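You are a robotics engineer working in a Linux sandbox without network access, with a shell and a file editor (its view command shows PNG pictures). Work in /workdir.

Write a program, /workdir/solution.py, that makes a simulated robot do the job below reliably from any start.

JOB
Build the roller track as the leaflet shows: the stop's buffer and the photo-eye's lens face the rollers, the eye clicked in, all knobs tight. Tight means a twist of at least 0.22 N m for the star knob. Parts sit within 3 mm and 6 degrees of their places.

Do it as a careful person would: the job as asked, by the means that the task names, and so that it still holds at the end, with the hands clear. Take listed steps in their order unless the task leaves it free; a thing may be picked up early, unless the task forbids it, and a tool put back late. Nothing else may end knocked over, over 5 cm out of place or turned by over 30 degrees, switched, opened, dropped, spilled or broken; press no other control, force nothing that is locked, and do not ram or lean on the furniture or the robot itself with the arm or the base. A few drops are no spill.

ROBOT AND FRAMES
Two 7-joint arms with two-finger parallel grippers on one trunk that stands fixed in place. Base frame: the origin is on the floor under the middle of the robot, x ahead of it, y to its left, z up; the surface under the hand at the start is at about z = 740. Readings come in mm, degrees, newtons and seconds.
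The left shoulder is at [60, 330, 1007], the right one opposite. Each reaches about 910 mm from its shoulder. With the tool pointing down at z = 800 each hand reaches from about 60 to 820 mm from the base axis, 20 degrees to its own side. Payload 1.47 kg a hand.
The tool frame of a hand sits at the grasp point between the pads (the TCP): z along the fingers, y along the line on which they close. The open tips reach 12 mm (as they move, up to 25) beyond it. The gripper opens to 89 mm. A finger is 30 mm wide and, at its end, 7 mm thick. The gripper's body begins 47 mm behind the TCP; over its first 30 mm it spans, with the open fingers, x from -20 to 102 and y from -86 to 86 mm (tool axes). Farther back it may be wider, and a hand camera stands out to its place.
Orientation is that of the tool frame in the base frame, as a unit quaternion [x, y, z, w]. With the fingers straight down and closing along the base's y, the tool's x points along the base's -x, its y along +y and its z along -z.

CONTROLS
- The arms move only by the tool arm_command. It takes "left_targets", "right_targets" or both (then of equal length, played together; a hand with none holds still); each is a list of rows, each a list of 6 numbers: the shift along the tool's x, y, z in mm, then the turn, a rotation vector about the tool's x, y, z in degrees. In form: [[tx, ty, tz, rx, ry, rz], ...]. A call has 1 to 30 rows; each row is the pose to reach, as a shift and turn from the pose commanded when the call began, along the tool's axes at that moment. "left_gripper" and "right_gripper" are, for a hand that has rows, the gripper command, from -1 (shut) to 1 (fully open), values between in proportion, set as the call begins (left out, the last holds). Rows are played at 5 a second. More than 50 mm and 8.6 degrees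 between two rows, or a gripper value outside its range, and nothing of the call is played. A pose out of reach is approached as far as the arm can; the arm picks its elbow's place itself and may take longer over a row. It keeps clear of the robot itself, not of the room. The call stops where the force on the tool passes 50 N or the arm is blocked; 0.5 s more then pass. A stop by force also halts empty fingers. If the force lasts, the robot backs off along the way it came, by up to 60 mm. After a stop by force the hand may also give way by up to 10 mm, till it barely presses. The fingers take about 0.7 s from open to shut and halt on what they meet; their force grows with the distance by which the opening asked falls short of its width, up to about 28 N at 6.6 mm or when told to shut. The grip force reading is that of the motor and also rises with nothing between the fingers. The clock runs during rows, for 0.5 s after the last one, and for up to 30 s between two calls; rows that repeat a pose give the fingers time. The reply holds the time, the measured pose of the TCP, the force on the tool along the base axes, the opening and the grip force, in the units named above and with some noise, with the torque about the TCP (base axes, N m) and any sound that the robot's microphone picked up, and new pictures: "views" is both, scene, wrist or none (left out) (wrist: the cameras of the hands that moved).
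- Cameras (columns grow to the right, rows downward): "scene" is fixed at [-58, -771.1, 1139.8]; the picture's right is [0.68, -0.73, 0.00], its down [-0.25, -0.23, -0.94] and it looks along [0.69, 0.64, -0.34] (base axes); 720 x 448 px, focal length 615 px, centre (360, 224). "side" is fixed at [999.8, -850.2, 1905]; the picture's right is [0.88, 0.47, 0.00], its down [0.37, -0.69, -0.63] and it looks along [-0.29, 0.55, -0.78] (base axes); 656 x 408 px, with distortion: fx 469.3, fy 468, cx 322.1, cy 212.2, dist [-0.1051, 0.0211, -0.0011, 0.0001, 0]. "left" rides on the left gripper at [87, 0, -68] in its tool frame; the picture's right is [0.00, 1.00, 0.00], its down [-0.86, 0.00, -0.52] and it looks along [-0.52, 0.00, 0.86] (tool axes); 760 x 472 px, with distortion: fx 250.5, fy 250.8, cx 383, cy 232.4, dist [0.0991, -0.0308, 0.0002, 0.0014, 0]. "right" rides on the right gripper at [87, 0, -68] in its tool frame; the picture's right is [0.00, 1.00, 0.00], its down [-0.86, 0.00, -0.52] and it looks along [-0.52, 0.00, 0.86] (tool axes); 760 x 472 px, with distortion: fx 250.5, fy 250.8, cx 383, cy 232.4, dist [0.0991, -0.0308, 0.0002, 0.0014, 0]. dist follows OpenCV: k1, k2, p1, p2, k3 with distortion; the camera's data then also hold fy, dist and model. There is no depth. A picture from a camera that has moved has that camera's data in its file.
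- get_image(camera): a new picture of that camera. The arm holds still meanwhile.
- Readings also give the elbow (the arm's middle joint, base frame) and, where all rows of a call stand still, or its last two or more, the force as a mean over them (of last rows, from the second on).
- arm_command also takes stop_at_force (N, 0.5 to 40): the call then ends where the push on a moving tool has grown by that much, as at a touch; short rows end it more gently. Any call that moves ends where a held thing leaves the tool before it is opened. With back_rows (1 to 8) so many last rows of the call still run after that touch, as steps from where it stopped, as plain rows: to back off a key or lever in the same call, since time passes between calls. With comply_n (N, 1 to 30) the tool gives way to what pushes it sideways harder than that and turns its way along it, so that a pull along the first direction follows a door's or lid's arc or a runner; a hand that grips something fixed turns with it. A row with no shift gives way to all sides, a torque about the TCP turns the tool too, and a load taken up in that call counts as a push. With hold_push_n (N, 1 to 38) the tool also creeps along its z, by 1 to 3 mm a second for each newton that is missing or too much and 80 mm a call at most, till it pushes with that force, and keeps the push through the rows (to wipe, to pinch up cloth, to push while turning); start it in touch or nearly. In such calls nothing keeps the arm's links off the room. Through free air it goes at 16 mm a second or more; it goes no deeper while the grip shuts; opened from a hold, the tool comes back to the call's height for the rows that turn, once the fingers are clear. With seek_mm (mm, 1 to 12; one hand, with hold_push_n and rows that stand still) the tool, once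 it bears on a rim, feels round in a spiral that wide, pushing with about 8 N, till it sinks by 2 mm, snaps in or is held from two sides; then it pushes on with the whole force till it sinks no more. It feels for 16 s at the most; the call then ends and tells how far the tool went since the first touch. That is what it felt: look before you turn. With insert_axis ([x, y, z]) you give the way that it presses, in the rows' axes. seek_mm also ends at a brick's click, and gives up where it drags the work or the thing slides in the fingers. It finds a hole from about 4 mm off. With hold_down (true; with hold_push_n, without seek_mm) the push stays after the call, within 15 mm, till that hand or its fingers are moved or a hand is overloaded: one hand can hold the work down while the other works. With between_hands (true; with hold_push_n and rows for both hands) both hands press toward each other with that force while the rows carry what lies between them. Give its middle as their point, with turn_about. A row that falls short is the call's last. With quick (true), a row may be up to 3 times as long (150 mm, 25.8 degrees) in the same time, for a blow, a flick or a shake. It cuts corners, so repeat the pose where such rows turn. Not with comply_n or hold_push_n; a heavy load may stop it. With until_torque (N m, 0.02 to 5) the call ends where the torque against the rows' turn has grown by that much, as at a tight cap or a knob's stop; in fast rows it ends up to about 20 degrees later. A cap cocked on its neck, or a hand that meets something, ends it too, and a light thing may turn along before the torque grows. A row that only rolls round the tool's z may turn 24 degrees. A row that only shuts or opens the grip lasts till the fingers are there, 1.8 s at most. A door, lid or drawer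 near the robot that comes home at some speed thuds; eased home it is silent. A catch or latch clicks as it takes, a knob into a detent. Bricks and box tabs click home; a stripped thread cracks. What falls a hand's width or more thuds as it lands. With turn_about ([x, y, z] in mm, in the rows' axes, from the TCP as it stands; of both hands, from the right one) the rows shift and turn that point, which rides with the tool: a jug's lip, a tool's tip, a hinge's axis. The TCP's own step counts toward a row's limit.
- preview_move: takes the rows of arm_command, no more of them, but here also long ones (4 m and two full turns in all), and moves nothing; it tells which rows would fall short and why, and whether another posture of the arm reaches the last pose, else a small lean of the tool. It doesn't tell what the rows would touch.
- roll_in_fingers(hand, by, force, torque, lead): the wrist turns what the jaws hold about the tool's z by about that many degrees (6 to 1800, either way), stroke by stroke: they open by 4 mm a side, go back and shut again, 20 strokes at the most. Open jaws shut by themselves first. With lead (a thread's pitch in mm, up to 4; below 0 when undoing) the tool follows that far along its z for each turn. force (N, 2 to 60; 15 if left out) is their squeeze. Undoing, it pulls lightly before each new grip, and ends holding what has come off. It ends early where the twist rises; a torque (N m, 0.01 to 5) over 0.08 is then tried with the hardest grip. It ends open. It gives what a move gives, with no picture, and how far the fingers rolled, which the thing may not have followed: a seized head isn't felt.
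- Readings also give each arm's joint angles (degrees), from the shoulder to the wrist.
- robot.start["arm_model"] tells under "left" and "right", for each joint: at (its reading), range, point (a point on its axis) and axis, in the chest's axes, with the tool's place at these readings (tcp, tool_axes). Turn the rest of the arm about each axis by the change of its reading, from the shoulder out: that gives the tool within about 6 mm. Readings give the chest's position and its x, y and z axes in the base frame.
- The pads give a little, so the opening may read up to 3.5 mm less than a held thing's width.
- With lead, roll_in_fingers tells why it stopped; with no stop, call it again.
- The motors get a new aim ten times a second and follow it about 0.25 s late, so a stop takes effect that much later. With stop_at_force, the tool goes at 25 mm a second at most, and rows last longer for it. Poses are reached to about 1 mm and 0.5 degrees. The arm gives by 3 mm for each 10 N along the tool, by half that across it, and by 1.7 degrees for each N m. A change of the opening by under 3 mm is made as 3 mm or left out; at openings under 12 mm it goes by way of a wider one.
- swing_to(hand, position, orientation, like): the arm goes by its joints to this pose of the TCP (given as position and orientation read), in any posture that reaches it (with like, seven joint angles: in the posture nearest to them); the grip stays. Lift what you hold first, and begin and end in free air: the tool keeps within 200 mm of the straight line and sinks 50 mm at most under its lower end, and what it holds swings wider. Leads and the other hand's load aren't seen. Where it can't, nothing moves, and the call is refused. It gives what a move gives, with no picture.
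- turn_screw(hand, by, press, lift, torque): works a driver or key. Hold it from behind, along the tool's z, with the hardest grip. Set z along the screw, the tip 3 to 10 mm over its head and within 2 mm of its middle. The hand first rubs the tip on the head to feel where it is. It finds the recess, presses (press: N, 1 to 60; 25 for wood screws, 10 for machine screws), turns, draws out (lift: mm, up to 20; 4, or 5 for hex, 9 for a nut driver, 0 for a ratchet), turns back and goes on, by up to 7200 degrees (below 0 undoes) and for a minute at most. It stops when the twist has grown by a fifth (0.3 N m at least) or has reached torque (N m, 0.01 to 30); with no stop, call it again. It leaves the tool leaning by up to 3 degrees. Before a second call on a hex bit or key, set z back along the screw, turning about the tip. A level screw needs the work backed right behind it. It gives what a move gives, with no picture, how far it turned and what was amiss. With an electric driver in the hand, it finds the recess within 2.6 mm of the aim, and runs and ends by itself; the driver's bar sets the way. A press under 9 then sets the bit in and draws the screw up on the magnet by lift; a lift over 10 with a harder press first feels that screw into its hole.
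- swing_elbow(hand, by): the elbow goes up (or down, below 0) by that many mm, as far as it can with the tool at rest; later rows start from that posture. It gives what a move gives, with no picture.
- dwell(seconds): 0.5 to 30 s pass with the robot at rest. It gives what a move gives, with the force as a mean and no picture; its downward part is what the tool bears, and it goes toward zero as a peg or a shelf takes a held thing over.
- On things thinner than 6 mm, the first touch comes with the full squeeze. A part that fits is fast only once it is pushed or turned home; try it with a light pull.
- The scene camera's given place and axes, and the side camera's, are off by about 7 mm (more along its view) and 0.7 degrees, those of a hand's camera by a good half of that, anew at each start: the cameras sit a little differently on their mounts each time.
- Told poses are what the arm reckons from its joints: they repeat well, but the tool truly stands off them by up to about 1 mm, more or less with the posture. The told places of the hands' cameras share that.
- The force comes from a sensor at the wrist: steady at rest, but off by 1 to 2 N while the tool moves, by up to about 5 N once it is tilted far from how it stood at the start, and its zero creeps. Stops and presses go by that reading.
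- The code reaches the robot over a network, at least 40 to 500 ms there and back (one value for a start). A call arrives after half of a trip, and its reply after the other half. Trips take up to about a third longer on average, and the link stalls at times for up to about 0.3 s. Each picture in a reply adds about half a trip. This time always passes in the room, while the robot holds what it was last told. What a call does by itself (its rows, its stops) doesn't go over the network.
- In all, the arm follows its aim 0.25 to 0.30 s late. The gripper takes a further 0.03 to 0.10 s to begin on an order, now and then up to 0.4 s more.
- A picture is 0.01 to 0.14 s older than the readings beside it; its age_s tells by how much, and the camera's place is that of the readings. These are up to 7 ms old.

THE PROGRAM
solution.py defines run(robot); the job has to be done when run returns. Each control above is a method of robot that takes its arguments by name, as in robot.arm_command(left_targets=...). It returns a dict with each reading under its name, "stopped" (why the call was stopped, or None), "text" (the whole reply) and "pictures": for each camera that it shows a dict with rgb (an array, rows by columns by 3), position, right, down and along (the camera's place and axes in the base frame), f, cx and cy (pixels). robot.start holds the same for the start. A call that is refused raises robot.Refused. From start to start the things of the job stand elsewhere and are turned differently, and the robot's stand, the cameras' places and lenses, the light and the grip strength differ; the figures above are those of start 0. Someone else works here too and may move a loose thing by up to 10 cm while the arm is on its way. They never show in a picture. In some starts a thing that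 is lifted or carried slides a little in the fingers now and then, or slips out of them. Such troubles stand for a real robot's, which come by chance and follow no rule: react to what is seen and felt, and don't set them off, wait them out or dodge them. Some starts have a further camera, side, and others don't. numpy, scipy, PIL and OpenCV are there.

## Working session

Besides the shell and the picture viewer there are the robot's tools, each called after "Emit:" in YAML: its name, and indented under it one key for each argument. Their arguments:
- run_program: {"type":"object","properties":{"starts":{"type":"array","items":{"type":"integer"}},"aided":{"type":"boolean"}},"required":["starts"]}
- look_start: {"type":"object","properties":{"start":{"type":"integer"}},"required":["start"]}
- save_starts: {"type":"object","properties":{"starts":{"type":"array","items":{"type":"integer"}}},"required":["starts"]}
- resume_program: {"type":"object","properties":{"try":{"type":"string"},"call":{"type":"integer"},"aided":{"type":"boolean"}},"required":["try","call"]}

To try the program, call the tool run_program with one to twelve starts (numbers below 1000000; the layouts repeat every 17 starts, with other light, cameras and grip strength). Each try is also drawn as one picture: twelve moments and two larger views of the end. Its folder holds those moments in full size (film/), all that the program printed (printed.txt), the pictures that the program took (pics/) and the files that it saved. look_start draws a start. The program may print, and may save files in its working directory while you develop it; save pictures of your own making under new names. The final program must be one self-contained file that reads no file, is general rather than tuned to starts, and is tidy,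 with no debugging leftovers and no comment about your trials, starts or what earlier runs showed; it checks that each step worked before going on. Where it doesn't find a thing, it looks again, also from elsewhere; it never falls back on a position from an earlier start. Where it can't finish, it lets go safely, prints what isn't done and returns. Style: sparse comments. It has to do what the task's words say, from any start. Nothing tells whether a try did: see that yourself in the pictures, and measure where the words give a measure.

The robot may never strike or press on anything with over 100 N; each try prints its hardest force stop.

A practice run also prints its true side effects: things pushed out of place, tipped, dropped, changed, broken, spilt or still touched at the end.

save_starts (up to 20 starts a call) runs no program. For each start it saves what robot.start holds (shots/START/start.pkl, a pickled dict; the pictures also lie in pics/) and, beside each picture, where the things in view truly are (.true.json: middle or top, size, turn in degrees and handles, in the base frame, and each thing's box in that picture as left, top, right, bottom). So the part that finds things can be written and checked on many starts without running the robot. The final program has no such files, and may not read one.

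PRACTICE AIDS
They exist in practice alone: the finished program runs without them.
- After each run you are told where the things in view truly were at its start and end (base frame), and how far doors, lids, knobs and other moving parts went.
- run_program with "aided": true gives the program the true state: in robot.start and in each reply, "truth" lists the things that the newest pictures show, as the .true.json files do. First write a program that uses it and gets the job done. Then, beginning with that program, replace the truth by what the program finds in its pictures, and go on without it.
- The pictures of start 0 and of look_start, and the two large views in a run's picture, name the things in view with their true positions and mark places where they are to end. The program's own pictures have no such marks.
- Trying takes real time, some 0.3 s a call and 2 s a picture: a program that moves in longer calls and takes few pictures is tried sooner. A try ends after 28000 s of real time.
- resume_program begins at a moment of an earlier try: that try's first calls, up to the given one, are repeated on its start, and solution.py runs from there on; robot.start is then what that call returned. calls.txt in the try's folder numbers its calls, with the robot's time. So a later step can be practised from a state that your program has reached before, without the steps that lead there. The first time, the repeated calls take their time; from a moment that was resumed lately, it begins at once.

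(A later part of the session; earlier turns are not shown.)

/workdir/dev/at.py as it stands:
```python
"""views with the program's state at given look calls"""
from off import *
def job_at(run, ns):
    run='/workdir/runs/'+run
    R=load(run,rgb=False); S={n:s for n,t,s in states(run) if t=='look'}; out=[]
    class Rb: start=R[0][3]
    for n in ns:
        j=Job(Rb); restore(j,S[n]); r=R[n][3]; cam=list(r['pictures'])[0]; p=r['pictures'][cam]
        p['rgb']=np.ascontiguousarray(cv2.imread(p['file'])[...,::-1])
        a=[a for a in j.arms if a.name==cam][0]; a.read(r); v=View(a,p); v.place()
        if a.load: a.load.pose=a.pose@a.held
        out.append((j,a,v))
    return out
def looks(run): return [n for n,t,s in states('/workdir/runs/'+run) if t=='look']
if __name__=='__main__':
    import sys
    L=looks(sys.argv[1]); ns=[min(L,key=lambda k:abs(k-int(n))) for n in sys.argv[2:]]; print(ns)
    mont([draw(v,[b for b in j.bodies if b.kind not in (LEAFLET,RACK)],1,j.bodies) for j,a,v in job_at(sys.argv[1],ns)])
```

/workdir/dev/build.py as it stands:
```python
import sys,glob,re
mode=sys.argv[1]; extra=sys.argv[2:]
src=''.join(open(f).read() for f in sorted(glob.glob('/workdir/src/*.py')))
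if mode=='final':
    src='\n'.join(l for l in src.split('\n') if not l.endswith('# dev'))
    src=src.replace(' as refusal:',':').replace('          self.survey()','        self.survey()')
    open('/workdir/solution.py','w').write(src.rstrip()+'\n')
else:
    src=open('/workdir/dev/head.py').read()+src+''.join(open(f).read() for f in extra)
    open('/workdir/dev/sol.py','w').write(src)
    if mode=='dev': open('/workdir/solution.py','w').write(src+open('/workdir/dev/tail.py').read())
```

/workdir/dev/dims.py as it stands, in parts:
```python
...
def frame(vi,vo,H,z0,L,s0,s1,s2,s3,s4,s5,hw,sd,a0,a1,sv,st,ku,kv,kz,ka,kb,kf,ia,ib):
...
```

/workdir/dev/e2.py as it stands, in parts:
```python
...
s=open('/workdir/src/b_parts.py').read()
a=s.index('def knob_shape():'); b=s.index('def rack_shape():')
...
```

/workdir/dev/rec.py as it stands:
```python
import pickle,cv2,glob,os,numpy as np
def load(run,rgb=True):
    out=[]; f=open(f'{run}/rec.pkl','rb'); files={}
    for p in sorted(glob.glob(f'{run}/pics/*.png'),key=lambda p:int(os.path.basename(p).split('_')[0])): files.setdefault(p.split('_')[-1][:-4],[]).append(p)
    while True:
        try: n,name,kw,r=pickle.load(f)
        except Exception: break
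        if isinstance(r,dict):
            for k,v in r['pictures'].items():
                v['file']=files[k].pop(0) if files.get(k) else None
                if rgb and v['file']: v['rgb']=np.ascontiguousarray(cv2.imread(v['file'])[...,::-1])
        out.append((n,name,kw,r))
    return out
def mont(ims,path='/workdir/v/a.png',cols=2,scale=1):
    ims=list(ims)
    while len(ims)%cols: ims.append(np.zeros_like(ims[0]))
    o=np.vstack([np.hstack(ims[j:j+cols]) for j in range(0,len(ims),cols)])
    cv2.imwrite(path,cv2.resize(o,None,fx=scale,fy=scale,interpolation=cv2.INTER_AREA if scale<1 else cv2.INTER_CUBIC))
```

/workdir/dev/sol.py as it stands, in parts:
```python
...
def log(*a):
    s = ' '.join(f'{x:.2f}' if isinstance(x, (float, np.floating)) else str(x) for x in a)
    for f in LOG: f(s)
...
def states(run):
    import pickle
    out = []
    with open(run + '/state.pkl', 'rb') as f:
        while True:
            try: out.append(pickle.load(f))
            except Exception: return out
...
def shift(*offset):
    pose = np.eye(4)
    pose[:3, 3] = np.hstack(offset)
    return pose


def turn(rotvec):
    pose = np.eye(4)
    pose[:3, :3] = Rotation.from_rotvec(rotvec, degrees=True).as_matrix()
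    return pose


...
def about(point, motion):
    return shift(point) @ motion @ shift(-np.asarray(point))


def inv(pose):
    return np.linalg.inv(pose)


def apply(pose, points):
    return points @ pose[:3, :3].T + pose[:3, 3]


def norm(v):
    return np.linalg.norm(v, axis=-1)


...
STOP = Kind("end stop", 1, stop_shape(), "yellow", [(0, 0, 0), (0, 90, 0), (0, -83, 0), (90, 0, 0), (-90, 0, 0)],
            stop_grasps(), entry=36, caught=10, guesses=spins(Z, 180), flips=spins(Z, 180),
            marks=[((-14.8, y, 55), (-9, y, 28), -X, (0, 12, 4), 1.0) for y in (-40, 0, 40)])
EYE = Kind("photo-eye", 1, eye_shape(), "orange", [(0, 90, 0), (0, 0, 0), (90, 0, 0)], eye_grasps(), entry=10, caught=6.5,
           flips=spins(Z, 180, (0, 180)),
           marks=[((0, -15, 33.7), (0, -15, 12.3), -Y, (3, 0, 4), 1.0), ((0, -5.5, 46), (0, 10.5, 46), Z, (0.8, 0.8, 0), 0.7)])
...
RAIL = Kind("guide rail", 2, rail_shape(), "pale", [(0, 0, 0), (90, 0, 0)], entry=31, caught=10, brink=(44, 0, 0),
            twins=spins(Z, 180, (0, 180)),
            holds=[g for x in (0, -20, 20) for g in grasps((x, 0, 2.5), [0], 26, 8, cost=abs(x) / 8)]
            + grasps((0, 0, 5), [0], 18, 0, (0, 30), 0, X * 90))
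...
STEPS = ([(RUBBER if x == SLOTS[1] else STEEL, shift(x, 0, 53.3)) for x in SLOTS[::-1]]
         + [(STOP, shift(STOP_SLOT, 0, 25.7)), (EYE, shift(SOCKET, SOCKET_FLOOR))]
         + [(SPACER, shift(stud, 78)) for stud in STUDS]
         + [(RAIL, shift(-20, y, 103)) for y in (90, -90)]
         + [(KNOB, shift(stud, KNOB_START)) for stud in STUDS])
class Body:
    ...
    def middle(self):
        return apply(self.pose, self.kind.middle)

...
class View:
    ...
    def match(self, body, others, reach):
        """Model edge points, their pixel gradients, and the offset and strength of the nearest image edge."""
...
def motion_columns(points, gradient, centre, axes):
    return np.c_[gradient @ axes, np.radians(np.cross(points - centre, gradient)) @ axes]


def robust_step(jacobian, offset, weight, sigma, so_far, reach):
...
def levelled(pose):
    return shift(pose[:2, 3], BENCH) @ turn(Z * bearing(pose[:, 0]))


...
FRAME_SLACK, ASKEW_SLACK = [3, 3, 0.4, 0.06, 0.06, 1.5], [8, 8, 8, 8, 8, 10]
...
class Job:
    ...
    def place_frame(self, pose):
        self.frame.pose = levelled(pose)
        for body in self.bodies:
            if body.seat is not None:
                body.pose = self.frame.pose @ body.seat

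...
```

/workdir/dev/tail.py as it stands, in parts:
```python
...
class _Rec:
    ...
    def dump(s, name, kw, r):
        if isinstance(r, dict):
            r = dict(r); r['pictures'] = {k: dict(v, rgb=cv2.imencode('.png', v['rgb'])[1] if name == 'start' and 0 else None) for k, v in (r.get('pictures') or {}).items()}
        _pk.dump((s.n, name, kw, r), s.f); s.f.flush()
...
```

```bash
cd /workdir && python3 -c "
import cv2,numpy as np
ims=[cv2.imread(f'runs/022_start184/pics/{n}_left.png') for n in ('081','083','118','120')]
cv2.imwrite('v/a.png',np.vstack([np.hstack(ims[:2]),np.hstack(ims[2:])]))"; dev/lv 022_start178 300 620 "pushed|twist|turned|frame 0\.[6-9]" | cut -c1-200 | head -150
```

```text
300 verify guide rail 0.98 [0.59 0.98 0.73] [-0.09 -0.01 0.06]
300 move guide rail [-20. -90. 103.] right cost 9.61 from [ 563.4 -247.64 749.04] to [468.08 8.32 843. ] lean 0.00
302 seen guide rail 0.91 [-0.48 -0.23 0. ] [-0. -0. -0.02]
305 close 0.79 [-0.44 0.09 0.07] [0. 0.02 0.01]
306 gripped 26.00 [-0.12 -0.23 0.61] [ 0.73 -0.48 0.4 ]
309 load 0.80 [ 0.22 -0.25 -0.14] [ 0.03 0.04 -0.01]
311 load 0.78 [-0.03 0.03 0.03] [ 0. 0.03 -0.01]
313 lowered (0, 0, 0) left 0.64 of 31 [ 0.21 -0.4 0.64] [ 0.3 0. -0.9] [ 0.11 0.05 -0.02]
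316 verify guide rail 0.98 [0.08 0.43 0.41] [-0.13 -0.05 0.06]
316 move star knob [-110. 90. 119.2] right cost 7.37 from [ 788.36 -391.17 754.9 ] to [648.21 100.64 859.2 ] lean 15.00
318 seen star knob 0.73 [-0.13 -0.18 -0. ] [0. 0. 0.]
321 close 0.77 [ 0.2 0.03 -0.02] [ 0. -0. 0.]
322 gripped 37.50 [-0.11 0.34 0.32] [ 0.96 -0.5 0.12]
325 load 0.84 [ 0.47 -0.35 -3.1 ] [-0.04 0.21 -0.01]
327 load 0.81 [ 0.04 -0.02 0.07] [-0. 0.08 -0. ]
333 frame again 0.82 [ 0.1 0.11 -0.04] [ 0.01 -0.01 -0.02]
333 SETBACK the frame was not where it had been
337 load 0.88 [ 0.09 0.02 -0.11] [-0.06 0.31 -0.02]
339 put down [ 0.13 0.77 -0.25] [ 0.6 -0.7 0.6]
341 move star knob [-110. 90. 119.2] right cost 7.38 from [ 599.76 -518.85 754.81] to [647.18 99.63 859.2 ] lean 15.00
343 seen star knob 0.74 [-0.18 0.16 0. ] [-0. 0. -0.]
346 close 0.77 [-0.07 -0.1 -0. ] [-0. -0. 0.]
347 gripped 36.80 [ 0.34 -0.68 -0.19] [ 0.81 -0.34 0.35]
350 load 0.90 [-0.49 -0.26 0.29] [-0. 0.07 -0. ]
352 load 0.84 [ 0.28 0.01 -0.1 ] [ 0.01 -0.21 0. ]
354 lowered (0, 0, 0) left 5.53 of 5.80 [-0.43 0.4 5.53] [ 0.5 -0.7 0.9] [0.06 0.07 0.03]
357 load 0.80 [ 0.06 -0.16 0.2 ] [0. 0.09 0. ]
359 lowered (0, 0, 0) left 5.84 of 5.80 [-0.49 -0.05 5.84] [ 0.7 -0.1 1.1] [0. 0.09 0.02]
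362 load 0.83 [ 0.05 -0.03 0.07] [-0.01 0. -0. ]
364 lowered (0.9, 0, 0) left 6.12 of 5.80 [-0.05 0.29 6.12] [ 0.5 -0.5 0.9] [0.03 0.11 0.03]
367 load 0.81 [-0.14 0. 0.08] [-0.03 0.09 -0.01]
369 lowered (-0.9, 0, 0) left 5.89 of 5.80 [-0.35 -0.14 5.89] [ 0.7 -0.8 1.1] [0.05 0.12 0.04]
372 load 0.84 [0.15 0.01 0.09] [-0. -0.09 -0. ]
374 lowered (0, 0.9, 0) left 6.18 of 5.80 [-0.31 0.3 6.18] [ 0.3 -0.6 1. ] [0.03 0.08 0.03]
377 load 0.84 [ 0.08 0.1 -0.11] [-0. -0.11 -0. ]
379 lowered (0, -0.9, 0) left 5.87 of 5.80 [-0.19 0.11 5.87] [ 0.3 -0.7 1.3] [0.05 0.1 0.03]
382 load 0.84 [-0.1 -0. 0.06] [-0.01 0.13 -0. ]
384 lowered (0, 0, 0.5) left 6.13 of 5.80 [-0.14 0.6 6.13] [ 0.5 -0.5 1.5] [0.03 0.08 0.03]
387 load 0.79 [-0.08 -0.11 0.16] [-0.01 -0.05 -0. ]
389 lowered (0, 0, -0.5) left 6.19 of 5.80 [-0.47 0.26 6.19] [ 0.6 -0.5 1.1] [0.01 0.13 0.03]
392 load 0.87 [ 0.06 0.04 -0.22] [-0.01 0.04 -0. ]
394 lowered (1.3, 1.3, 0) left 5.88 of 5.80 [-0.34 -0.09 5.88] [ 0.8 -0.3 1.1] [0.02 0.1 0.03]
397 load 0.84 [ 0.11 -0.05 -0.03] [0.01 0.01 0. ]
399 lowered (-1.3, -1.3, 0) left 6.25 of 5.80 [-0.04 0.5 6.25] [ 0.6 -0.3 1.4] [0.02 0.09 0.03]
402 load 0.83 [-0.1 0.13 0.09] [-0.03 -0.06 -0.01]
404 lowered (1.3, -1.3, 0) left 5.94 of 5.80 [-0.12 0.93 5.94] [ 0.2 -0.7 1.5] [0.03 0.1 0.02]
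407 load 0.84 [-0.09 -0.05 -0.04] [-0.01 -0.02 -0. ]
409 lowered (-1.3, 1.3, 0) left 6.21 of 5.80 [-0.65 0.45 6.21] [ 0.7 -0.5 1.7] [0.02 0.11 0.03]
412 load 0.83 [0.04 0.01 0.02] [-0.01 0.13 -0. ]
414 lowered (2.4, 0, 0) left 6.02 of 5.80 [0.02 0.27 6.02] [ 0.7 -0.6 1.1] [0.06 0.1 0.03]
417 load 0.83 [ 0.15 -0.04 -0.05] [-0. 0.03 -0. ]
419 lowered (-2.4, 0, 0) left 6.08 of 5.80 [-0.45 0.5 6.08] [ 0.6 -0.5 1.2] [0. 0.09 0.02]
422 load 0.85 [-0.16 -0.07 0.14] [-0.01 -0.23 -0. ]
424 lowered (0, 2.4, 0) left 6.11 of 5.80 [ 0.3 -0.08 6.11] [ 0.5 -0.4 1.2] [0. 0.14 0.02]
427 load 0.84 [ 0.08 0.01 -0.07] [0.01 0.03 0. ]
429 lowered (0, -2.4, 0) left 6.06 of 5.80 [-0.29 0.19 6.06] [ 0.3 -0.7 1.4] [0.06 0.05 0.03]
430 SETBACK the star knob does not go in
434 load 0.89 [-0.17 0.19 -0.39] [-0.01 0.22 -0. ]
436 put down [-0.33 -0.31 0.13] [ 0.4 -0.1 0.9]
438 move star knob [-110. 90. 119.2] right cost 7.71 from [ 432.05 -322.55 754.8 ] to [643.71 100.07 859.2 ] lean 15.00
440 seen star knob 0.79 [-0.18 0.1 0. ] [ 0. -0. -0.]
443 close 0.72 [ 0.08 0.59 -0. ] [-0. -0. -0.]
444 gripped 37.50 [-0.11 -0.36 -0.59] [ 0.62 -0.56 0.13]
448 load 0.86 [0.09 0.01 0.36] [ 0.06 -0.17 0.02]
450 load 0.82 [0.11 0.07 0.11] [0.02 0.04 0. ]
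452 lowered (0, 0, 0) left 5.82 of 5.80 [-0.75 0.7 5.82] [ 0. -0.5 1.2] [0.04 0.07 0.03]
455 load 0.79 [0.11 0.15 0.01] [0. 0.2 0. ]
457 lowered (0, 0, 0) left 5.82 of 5.80 [-0.13 0.31 5.82] [ 0.7 -0.8 0.6] [0.06 0.11 0.04]
460 load 0.80 [-0.07 -0.13 0.17] [0.02 0.03 0.01]
462 lowered (0.9, 0, 0) left 5.99 of 5.80 [-0.21 0.2 5.99] [ 0.6 -0.7 0.7] [0.07 0.12 0.04]
465 load 0.78 [ 0.48 -0.38 0.06] [0.01 0.02 0. ]
467 lowered (-0.9, 0, 0) left 6.14 of 5.80 [-0.15 0.31 6.14] [ 0.2 -0.9 1.2] [0.07 0.09 0.03]
470 load 0.81 [ 0.05 -0.22 0.02] [-0.03 -0.07 -0.01]
472 lowered (0, 0.9, 0) left 6.06 of 5.80 [-0.19 0.3 6.06] [ 0.7 -0.7 1.2] [0.07 0.08 0.04]
475 load 0.80 [ 0.15 -0.11 0.15] [-0.03 0.13 -0.01]
477 lowered (0, -0.9, 0) left 6.21 of 5.80 [-0.33 0.6 6.21] [ 0.4 -0.8 0.8] [0.08 0.07 0.03]
480 load 0.77 [ 0.16 0.14 -0.14] [-0.06 0.12 -0.02]
482 lowered (0, 0, 0.5) left 6.26 of 5.80 [-0.3 0.12 6.26] [ 0.6 -0.7 1.5] [0.06 0.13 0.04]
485 load 0.76 [-0.05 -0.02 0.23] [-0.04 0.04 -0.01]
487 lowered (0, 0, -0.5) left 6.20 of 5.80 [0.26 0.22 6.2 ] [ 0.9 -0.5 0.7] [0.06 0.09 0.03]
490 load 0.80 [ 0.09 -0.1 0.11] [-0.06 0.02 -0.01]
492 lowered (1.3, 1.3, 0) left 6.41 of 5.80 [-0.35 0.13 6.41] [ 0.4 -0.5 0.8] [0.04 0.07 0.03]
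495 load 0.76 [-0.1 0.06 0.01] [-0.04 -0.08 -0.01]
497 lowered (-1.3, -1.3, 0) left 6.44 of 5.80 [-0.48 0.51 6.44] [ 0.4 -1. 0.8] [0.1 0.06 0.04]
500 load 0.81 [ 0.19 -0.08 -0.02] [-0.01 0.05 -0. ]
502 lowered (1.3, -1.3, 0) left 6.60 of 5.80 [-0.46 0.21 6.6 ] [ 0.4 -0.6 1.1] [0.06 0.03 0.03]
505 load 0.78 [ 0.07 -0.04 -0.12] [-0.1 -0.15 -0.03]
507 lowered (-1.3, 1.3, 0) left 6.18 of 5.80 [-0.59 0.66 6.18] [ 0.5 -1. 1.1] [0.1 0.1 0.05]
510 load 0.78 [-0.06 0.02 0.02] [-0.09 -0. -0.02]
512 lowered (2.4, 0, 0) left 6.61 of 5.80 [-0.56 0.09 6.61] [ 0.5 -0.9 0.9] [0.08 0.1 0.04]
515 load 0.74 [-0.06 0.03 0.1 ] [-0.01 0.17 -0. ]
517 lowered (-2.4, 0, 0) left 6.80 of 5.80 [-0.32 -0.49 6.8 ] [ 1. -1. 1.1] [0.12 0.06 0.05]
520 load 0.79 [ 0.13 0.03 -0.25] [-0.05 -0.1 -0.01]
522 lowered (0, 2.4, 0) left 6.25 of 5.80 [0.08 0.18 6.25] [ 0.4 -1. 1. ] [0.1 0.08 0.04]
525 load 0.74 [-0.16 0.07 0.09] [-0.04 0.04 -0.01]
527 lowered (0, -2.4, 0) left 6.34 of 5.80 [-0.54 0.37 6.34] [ 0.5 -0.7 1. ] [0.08 0.08 0.04]
528 SETBACK the star knob does not go in
532 load 0.77 [-0.05 0. -0.35] [-0.06 0.01 -0.01]
534 put down [-0.09 -0.1 0.46] [ 0.5 -0.7 0.9]
536 move star knob [-110. 90. 119.2] left cost 7.10 from [368.68 164.12 754.8 ] to [643.77 100.4 859.2 ] lean 0.00
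540 seen star knob 0.73 [ 0.01 -0.56 0. ] [ 0. -0. -0.]
543 close 0.69 [-0.65 -0.12 -0. ] [-0. 0. 0.]
544 gripped 37.50 [ 0.02 -0.05 -0.13] [-0.11 0.1 0.19]
547 load 0.65 [-0.32 -0.65 0.27] [-0.05 0.55 -0. ]
549 load 0.66 [ 0.18 -0.31 0.34] [-0.05 0.01 0. ]
551 lowered (0, 0, 0) left 5.34 of 5.80 [0.39 0.9 5.34] [ 0.6 -0.4 0.6] [-0.05 0.06 -0.01]
554 load 0.66 [0.13 0.09 0.03] [-0.24 0.33 0. ]
556 lowered (0, 0, 0) left 0.70 of 5.80 [0.85 0.75 0.7 ] [ 2.5 -2. 0.3] [-0.02 -0.01 0. ]
559 verify star knob 0.77 [ 0.26 -0.03 -0.32] [-0.23 -0.11 0. ]
559 strokes left [ 0. -0. 0.] -54 292
602 stop left stopped in row 18 (left hand): the torque grew by the amount asked; the commanded pose is now the measured one [647.5 99.8 888.9] [ 0.6 
609 move star knob [ 70. 90. 119.2] right cost 7.08 from [ 395.27 -459.19 754.82] to [648.98 -79.69 859.2 ] lean 0.00
612 seen star knob 0.79 [ 0.61 -0.07 -0.01] [-0. 0. -0.]
615 close 0.73 [-0.19 -0.13 -0.01] [ 0. 0. -0.]
616 gripped 37.50 [ 0.51 -0.14 0.16] [ 0.68 -0.51 0.18]
619 load 0.73 [-0.08 -0.42 -0. ] [-0. 0.19 0. ]
```

View /workdir/v/a.png

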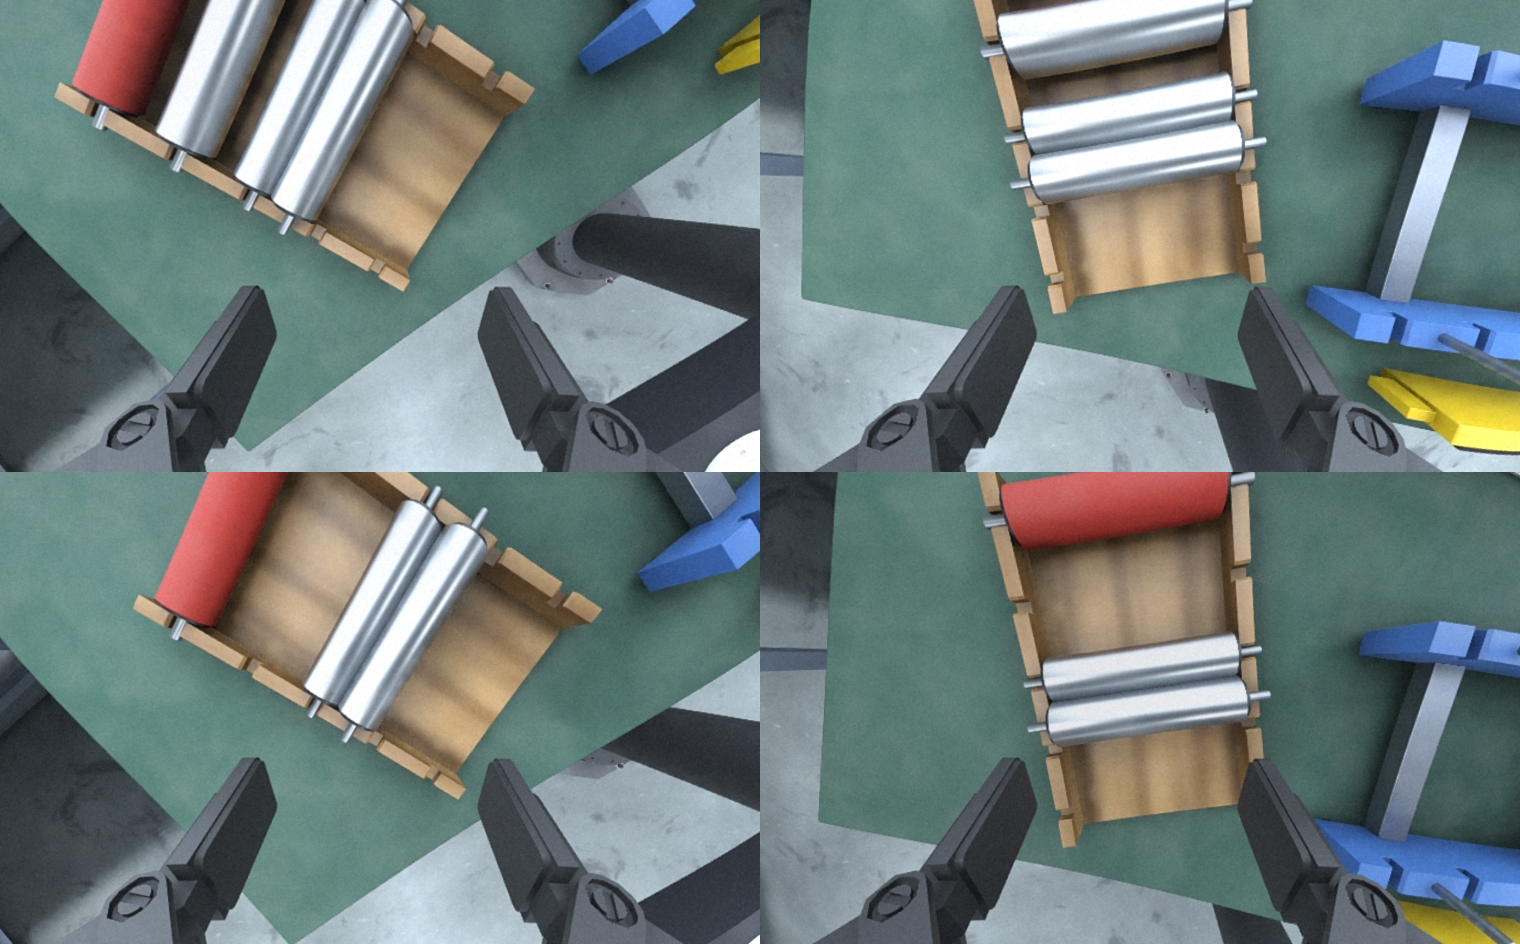

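```bash
cd /workdir && grep -E "^\[(31[0-9]|32[0-9]|33[0-9]|35[0-9]|36[0-9]|37[0-9]|44[0-9]|45[0-9]|54[0-9]|55[0-9]) .*frame" runs/022_start178/log.txt | cut -c1-160; cat dev/lv; cd dev && python3 at.py 022_start178 325 327 350 352 450 549
```

```text
[311 676]   frame 0.80 [0.11 0.14 0.  ] [0.   0.   0.01]
[316 685]   frame 0.80 [-0.56 -0.46  0.02] [ 0.   -0.   -0.08]
[325 706]   frame 0.82 [ 0.98 -1.04  0.01] [0.   0.   0.07]
[327 708]   frame 0.42 [-0.42 -4.2   0.01] [-0.    0.   -0.16]
[333 721] frame again 0.82 [ 0.1   0.11 -0.04] [ 0.01 -0.01 -0.02]
[333 721] SETBACK the frame was not where it had been
[350 757]   frame 0.74 [-0.46 -0.87  0.  ] [ 0.    0.   -0.22]
[352 760]   frame 0.52 [-0.28 -3.22 -0.02] [-0.    0.    0.12]
[357 767]   frame 0.66 [ 0.41  0.24 -0.02] [-0.   -0.    0.19]
[362 774]   frame 0.66 [-0.13 -0.03 -0.03] [-0.    0.   -0.01]
[367 782]   frame 0.65 [ 0.02 -0.2  -0.02] [-0.    0.    0.01]
[372 789]   frame 0.64 [ 0.04  0.1  -0.02] [-0.   -0.   -0.01]
[377 796]   frame 0.69 [-0.27  0.38 -0.02] [-0.   -0.   -0.01]
[448 911]   frame 0.61 [ 0.12  0.16 -0.02] [-0.    0.   -0.04]
[450 913]   frame 0.64 [-0.35 -0.59 -0.02] [-0.   -0.    0.08]
[455 920]   frame 0.67 [-0.05  0.03 -0.02] [-0.   -0.   -0.01]
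[547 1067]   frame 0.75 [ 0.79  2.87 -0.02] [-0.    0.   -0.03]
[549 1070]   frame 0.76 [-0.11 -0.11  0.06] [-0.   -0.   -0.03]
[554 1078]   frame 0.78 [-0.01  0.13  0.02] [0. 0. 0.]
[559 1086]   frame 0.76 [-0.05 -0.22 -0.  ] [ 0.  0. -0.]
#!/usr/bin/env python3
import sys,re
run,a,b=sys.argv[1],int(sys.argv[2]),int(sys.argv[3]); ex=r' \? |route|support|\]   frame |elbow|above|stop (left|right) stopped.*force on the tool|rival'+('|'+sys.argv[4] if len(sys.argv)>4 else '')
for l in open(f'/workdir/runs/{run}/log.txt'):
    m=re.match(r'\[(\d+) \d+\]',l)
    if m and a<=int(m[1])<=b and not re.search(ex,l): print(re.sub(r' +',' ',re.sub(r'^\[(\d+) \d+\]',r'\1',l.rstrip()))[:150])
[325, 327, 350, 352, 450, 549]
```

View /workdir/v/a.png

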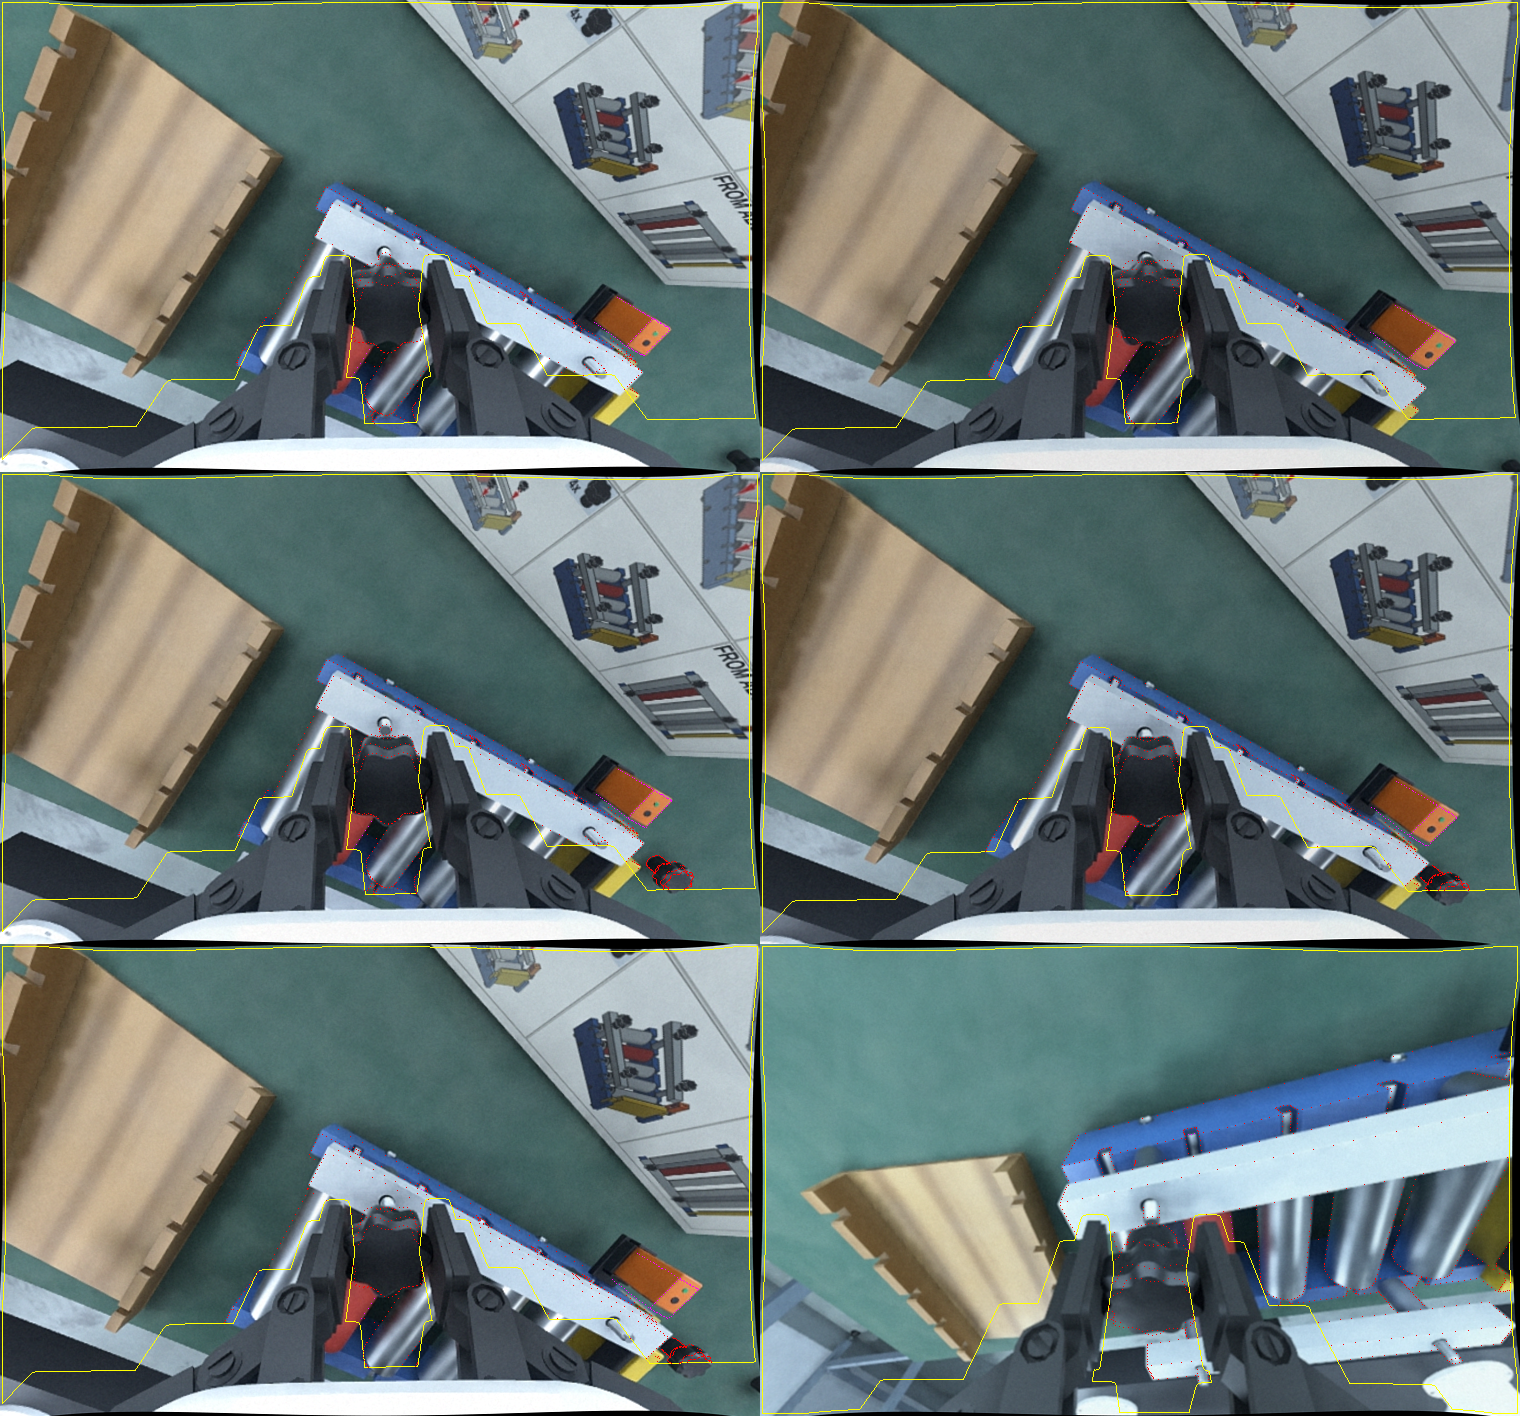

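```bash
cd /workdir && cat > dev/t21.py <<'E'
import re,glob,numpy as np
tot=0
for f in sorted(glob.glob('/workdir/runs/0[12]*/log.txt')):
    if int(f.split('/')[-2][:3])<14: continue
    out=[]
    for l in open(f):
        m=re.match(r'\[(\d+) \d+\]   frame ([\d.]+) \[([^\]]*)\] \[([^\]]*)\]',l)
        if m:
            tot+=1; d=np.array(m[3].split(),float)
            if np.linalg.norm(d)>2.0 or float(m[2])<0.62: out.append(f"{m[1]}:{m[2]}/{np.linalg.norm(d):.1f}")
    if out: print(f.split('/')[-2],' '.join(out[:14]))
print(tot)
E
python3 dev/t21.py; cat dev/off.py
```

```text
014_start119 480:0.57/0.6
014_start132 422:0.74/2.4 479:0.82/2.0
014_start134 295:0.00/0.0 456:0.74/2.0
015_start131 290:0.80/2.1
016_start138 1188:0.60/0.1
017_start146 1002:0.79/2.0
018_start153 500:0.59/0.7
018_start155 78:0.59/0.1 92:0.60/0.2 94:0.58/0.1 99:0.61/0.2
018_start158 269:0.76/2.3
019_start167 322:0.79/2.6 345:0.86/2.8 413:0.70/2.3 423:0.81/2.8 524:0.72/3.1 559:0.82/2.2 619:0.59/1.4 621:0.49/1.6 628:0.72/2.1
021_start169 513:0.56/1.9 518:0.60/0.4
022_start178 327:0.42/4.2 352:0.52/3.2 448:0.61/0.2 505:0.61/0.8 520:0.61/0.4 547:0.75/3.0
022_start181 278:0.80/2.5 333:0.78/2.6 502:0.85/2.5
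3275
from rec import *
import sol
from sol import *
cv2.setNumThreads(1)
def views_of(run,toldcam=False):
    R=load(run)
    class Rb: start=R[0][3]
    arms={n:Arm(Rb,n) for n in('left','right')}; V=[]
    for n,name,kw,r in R[1:]:
        if not isinstance(r,dict): continue
        if 'left_position' in r:
            for a in arms.values(): a.read(r)
        for cam,p in r['pictures'].items():
            if cam in arms:
                v=View(arms[cam],p); v.n=n; V.append(v)
                if toldcam: v.told[:3,3]=p['position']; v.place()
    return arms,V,R[0][3].get('truth')
def draw(v,bodies,z=1,others=None,mask=True):
    im=cv2.resize(v.rgb[...,::-1],None,fx=z,fy=z,interpolation=cv2.INTER_CUBIC)
    if mask:
        c,_=cv2.findContours(cv2.resize(v.open,None,fx=z,fy=z,interpolation=0),cv2.RETR_LIST,cv2.CHAIN_APPROX_NONE); cv2.drawContours(im,c,-1,(0,255,255),1)
    for b in bodies:
        P=v.visible_edges(b,bodies if others is None else others)[0]
        for x,y in (v.project(P)+.5)*z-.5: im[int(round(y)):int(round(y))+1+(z>1),int(round(x)):int(round(x))+1+(z>1)]=(255,0,255) if 'rubber' in getattr(b.kind,'name','') or 'eye' in getattr(b.kind,'name','') else (0,0,255)
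    return im
```

```bash
cd /workdir/dev && cat > t22.py <<'E'
from at import *
import re,sys,pickle
def fit2(body, views, others, sigma, reaches, riders=()):
    so_far, score, axes = np.zeros(6), 0.0, np.eye(3)
    for reach in reaches:
        points, gradient, offset, weight = map(np.concatenate, zip(*[v.match(p, others, reach) for v in views for p in (body,*riders)]))
        if len(points) < 12: return 0.0
        centre = body.middle()
        jacobian = motion_columns(points, gradient, centre, axes)
        trust = min(1.0, 40 * len(views) / len(points))
        step = robust_step(jacobian, offset, trust * weight, np.array(sigma, float), so_far, reach)
        so_far += step
        for p in (body,*riders): p.pose = shift(axes @ step[:3]) @ about(centre, turn(axes @ step[3:])) @ p.pose
        score = np.sum(weight * np.exp(-0.5 * (offset - jacobian @ step) ** 2)) / max(len(points), 30)
    return score
res=[]
for run in sys.argv[2:]:
    S=states('/workdir/runs/'+run)
    ref=[s['bodies'][0][1] for n,t,s in S if t=='step' and s['step'] in (8,9,10,11)]
    if not ref: continue
    ref=levelled(np.mean(ref,0))
    calls=[int(m[1]) for m in (re.match(r'\[(\d+) \d+\]   frame ',l) for l in open(f'/workdir/runs/{run}/log.txt')) if m]
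    L={n:s for n,t,s in S if t=='look'}
    ns=[n for n in calls if n in L and L[n]['step']>=11]
    if run=='022_start178': ns=[n for n in ns if n<360 or n>530]
    for n,(j,a,v) in zip(ns,job_at(run,ns)):
        row=[]
        rails=[b for b in j.bodies if b.kind is RAIL and b.seat is not None]
        allm=[b for b in j.bodies if b.seat is not None and b.kind in (RAIL,STOP,EYE)]
        for start in (ref, ref@shift(0,-3,0), ref@shift(0,3,0), ref@shift(3,0,0)):
            r=[]
            for riders in ((),rails,allm):
                tr=[]
                for reaches in ((8,4,2.5,2),(3,2.5,2)):
                    j.place_frame(start); sc=fit2(j.frame,[v],j.bodies,FRAME_SLACK,reaches,riders)
                    seat=STEPS[min(j.step,16)][1][:3,3]
                    tr.append((sc,*(apply(inv(ref)@j.frame.pose,seat)-seat)[:2]))
                r+= [tr[0],max(tr)]
            row.append(r)
        res.append((run,n,j.step,np.array(row)))
pickle.dump(res,open(sys.argv[1],'wb'))
E
python3 build.py lib; R1=$(ls ../runs | grep -E "^(022|021)" | tr '\n' ' '); R2=$(ls ../runs | grep -E "^(019|018)|014_start13[24]" | grep -v 155 | tr '\n' ' '); (timeout 560 python3 t22.py /tmp/a.pk $R1 & timeout 560 python3 t22.py /tmp/b.pk $R2; wait); ls -la /tmp/a.pk /tmp/b.pk
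```

```text
ls: cannot access '/tmp/a.pk': No such file or directory
ls: cannot access '/tmp/b.pk': No such file or directory
```

```bash
cd /workdir/dev && cat > /tmp/go.sh <<'E'
cd /workdir/dev
( for r in 022_start178 022_start181 021_start169 022_start176 022_start177 022_start179 021_start170; do timeout 250 python3 t22.py /tmp/t22_$r.pk $r; done ) &
( for r in 019_start167 014_start132 014_start134 018_start153 018_start158 022_start180 022_start183; do timeout 250 python3 t22.py /tmp/t22_$r.pk $r; done ) &
wait
E
time timeout 570 bash /tmp/go.sh; ls /tmp/t22_*
```

```text
/tmp/t22_014_start132.pk
/tmp/t22_014_start134.pk
/tmp/t22_018_start153.pk
/tmp/t22_018_start158.pk
/tmp/t22_019_start167.pk
/tmp/t22_021_start169.pk
/tmp/t22_021_start170.pk
/tmp/t22_022_start176.pk
/tmp/t22_022_start177.pk
/tmp/t22_022_start178.pk
/tmp/t22_022_start179.pk
/tmp/t22_022_start180.pk
/tmp/t22_022_start181.pk
/tmp/t22_022_start183.pk
real	5m40.569s
user	10m53.411s
sys	0m1.718s
```

```bash
cd /workdir/dev && cat > t23.py <<'E'
import pickle,glob,numpy as np
np.set_printoptions(precision=2,suppress=True,linewidth=200)
res=sum((pickle.load(open(f,'rb')) for f in sorted(glob.glob('/tmp/t22_*.pk'))),[])
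A=np.array([r[3] for r in res]); print(A.shape)
names=['frame','frame best2','rails','rails best2','all','all best2']
for i,n in enumerate(names):
    e=np.linalg.norm(A[:,:,i,1:],axis=-1)
    print(f'{n:12s}','score min/5%/med',np.percentile(A[:,0,i,0],[0,5,50]),' err from ref-start med/95/max',np.percentile(e[:,0],[50,95,100]),'n>2',(e[:,0]>2).sum(),' perturbed med/95/max',np.percentile(e[:,1:],[50,95,100]),'n>2',(e[:,1:]>2).sum(), 'spread>1',(np.linalg.norm(A[:,1:,i,1:]-A[:,:1,i,1:],axis=-1)>1).sum())
for r in res:
    e=np.linalg.norm(r[3][0,:,1:],axis=-1)
    if e.max()>1.9: print(r[0],r[1],r[2],r[3][0,[0,1,2,4]].ravel())
E
python3 t23.py
```

```text
(368, 4, 6, 3)
frame        score min/5%/med [0.46 0.72 0.8 ]  err from ref-start med/95/max [0.7  1.83 3.65] n>2 12  perturbed med/95/max [0.78 2.93 7.62] n>2 98 spread>1 114
frame best2  score min/5%/med [0.56 0.73 0.8 ]  err from ref-start med/95/max [0.67 1.81 2.72] n>2 10  perturbed med/95/max [0.78 3.   7.62] n>2 97 spread>1 116
rails        score min/5%/med [0.64 0.72 0.79]  err from ref-start med/95/max [0.82 1.89 2.97] n>2 14  perturbed med/95/max [0.84 1.97 4.42] n>2 51 spread>1 29
rails best2  score min/5%/med [0.64 0.72 0.79]  err from ref-start med/95/max [0.82 1.89 2.97] n>2 14  perturbed med/95/max [0.84 1.98 4.42] n>2 52 spread>1 31
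all          score min/5%/med [0.63 0.71 0.78]  err from ref-start med/95/max [0.83 1.92 3.01] n>2 12  perturbed med/95/max [0.83 1.95 3.25] n>2 45 spread>1 23
all best2    score min/5%/med [0.64 0.71 0.78]  err from ref-start med/95/max [0.83 1.91 3.01] n>2 12  perturbed med/95/max [0.84 1.97 3.25] n>2 46 spread>1 27
014_start132 301 12 [ 0.78 -1.48  1.31  0.78 -1.48  1.31  0.75 -1.8   1.46  0.76 -1.66  1.39]
014_start132 303 12 [ 0.79 -1.32  1.57  0.79 -1.34  1.56  0.77 -1.47  1.63  0.74 -1.42  1.56]
014_start132 308 12 [ 0.79 -1.29  1.29  0.79 -1.29  1.29  0.76 -1.42  1.38  0.74 -1.39  1.31]
014_start132 313 12 [ 0.77 -1.41  1.17  0.77 -1.41  1.17  0.75 -1.51  1.24  0.74 -1.52  1.18]
014_start132 318 12 [ 0.8  -1.33  1.33  0.8  -1.33  1.33  0.77 -1.43  1.39  0.75 -1.43  1.36]
014_start132 323 12 [ 0.77 -1.32  1.68  0.77 -1.32  1.68  0.74 -1.44  1.78  0.72 -1.41  1.7 ]
014_start132 328 12 [ 0.79 -1.32  1.37  0.79 -1.31  1.36  0.76 -1.44  1.48  0.72 -1.4   1.42]
014_start132 333 12 [ 0.76 -1.31  1.39  0.76 -1.31  1.39  0.72 -1.23  1.25  0.71 -1.29  1.19]
014_start132 479 15 [ 0.82 -0.94  0.7   0.82 -0.96  0.71  0.8  -1.42  1.14  0.81 -1.52  1.17]
014_start132 481 15 [ 0.84 -0.91  1.3   0.84 -0.91  1.3   0.78 -1.39  1.57  0.78 -1.39  1.57]
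019_start167 322 12 [ 0.78 -1.25  2.13  0.78 -1.25  2.13  0.77 -1.43  2.04  0.76 -1.01  2.  ]
019_start167 324 12 [ 0.76 -1.35  2.34  0.77 -1.39  2.34  0.75 -1.62  2.29  0.75 -1.25  2.24]
019_start167 329 12 [ 0.72 -1.34  2.32  0.73 -1.27  2.3   0.73 -1.4   2.2   0.74 -1.19  2.14]
019_start167 334 12 [ 0.69 -0.7   1.91  0.69 -0.75  1.87  0.73 -0.8   1.85  0.75 -0.92  1.81]
019_start167 354 13 [ 0.89  2.56 -0.93  0.89  2.56 -0.93  0.74  2.9  -0.68  0.76  2.92 -0.71]
019_start167 423 14 [ 0.83  0.13 -1.77  0.83  0.13 -1.77  0.78  0.44 -1.64  0.77  1.17 -1.58]
019_start167 464 14 [ 0.86  0.3  -1.89  0.86  0.3  -1.89  0.8   0.58 -1.76  0.83  1.05 -1.76]
021_start169 297 12 [0.8  0.12 1.79 0.8  0.13 1.79 0.73 0.26 1.9  0.72 0.25 1.83]
022_start177 285 12 [ 0.79 -0.34  2.01  0.79 -0.35  2.02  0.81 -0.19  2.06  0.82 -0.08  1.96]
022_start177 290 12 [ 0.81 -0.83  2.07  0.81 -0.83  2.07  0.82 -0.45  2.08  0.81 -0.25  2.  ]
022_start178 309 12 [ 0.81 -0.7   1.42  0.82 -0.72  1.42  0.79 -0.61  1.83  0.78 -0.42  1.73]
022_start178 327 13 [ 0.46 -0.18 -3.64  0.83 -0.39  0.16  0.8  -0.85  0.35  0.76 -0.22  0.4 ]
022_start178 352 13 [ 0.47 -0.36 -2.81  0.82 -0.45  0.09  0.8  -0.84  0.3   0.76 -0.69  0.34]
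022_start181 280 11 [ 0.78  1.52 -1.35  0.78  1.52 -1.35  0.78  1.52 -1.35  0.78  1.52 -1.35]
022_start181 442 14 [ 0.75  1.62 -1.07  0.75  1.62 -1.07  0.82  1.71 -1.45  0.78  1.6  -1.14]
```

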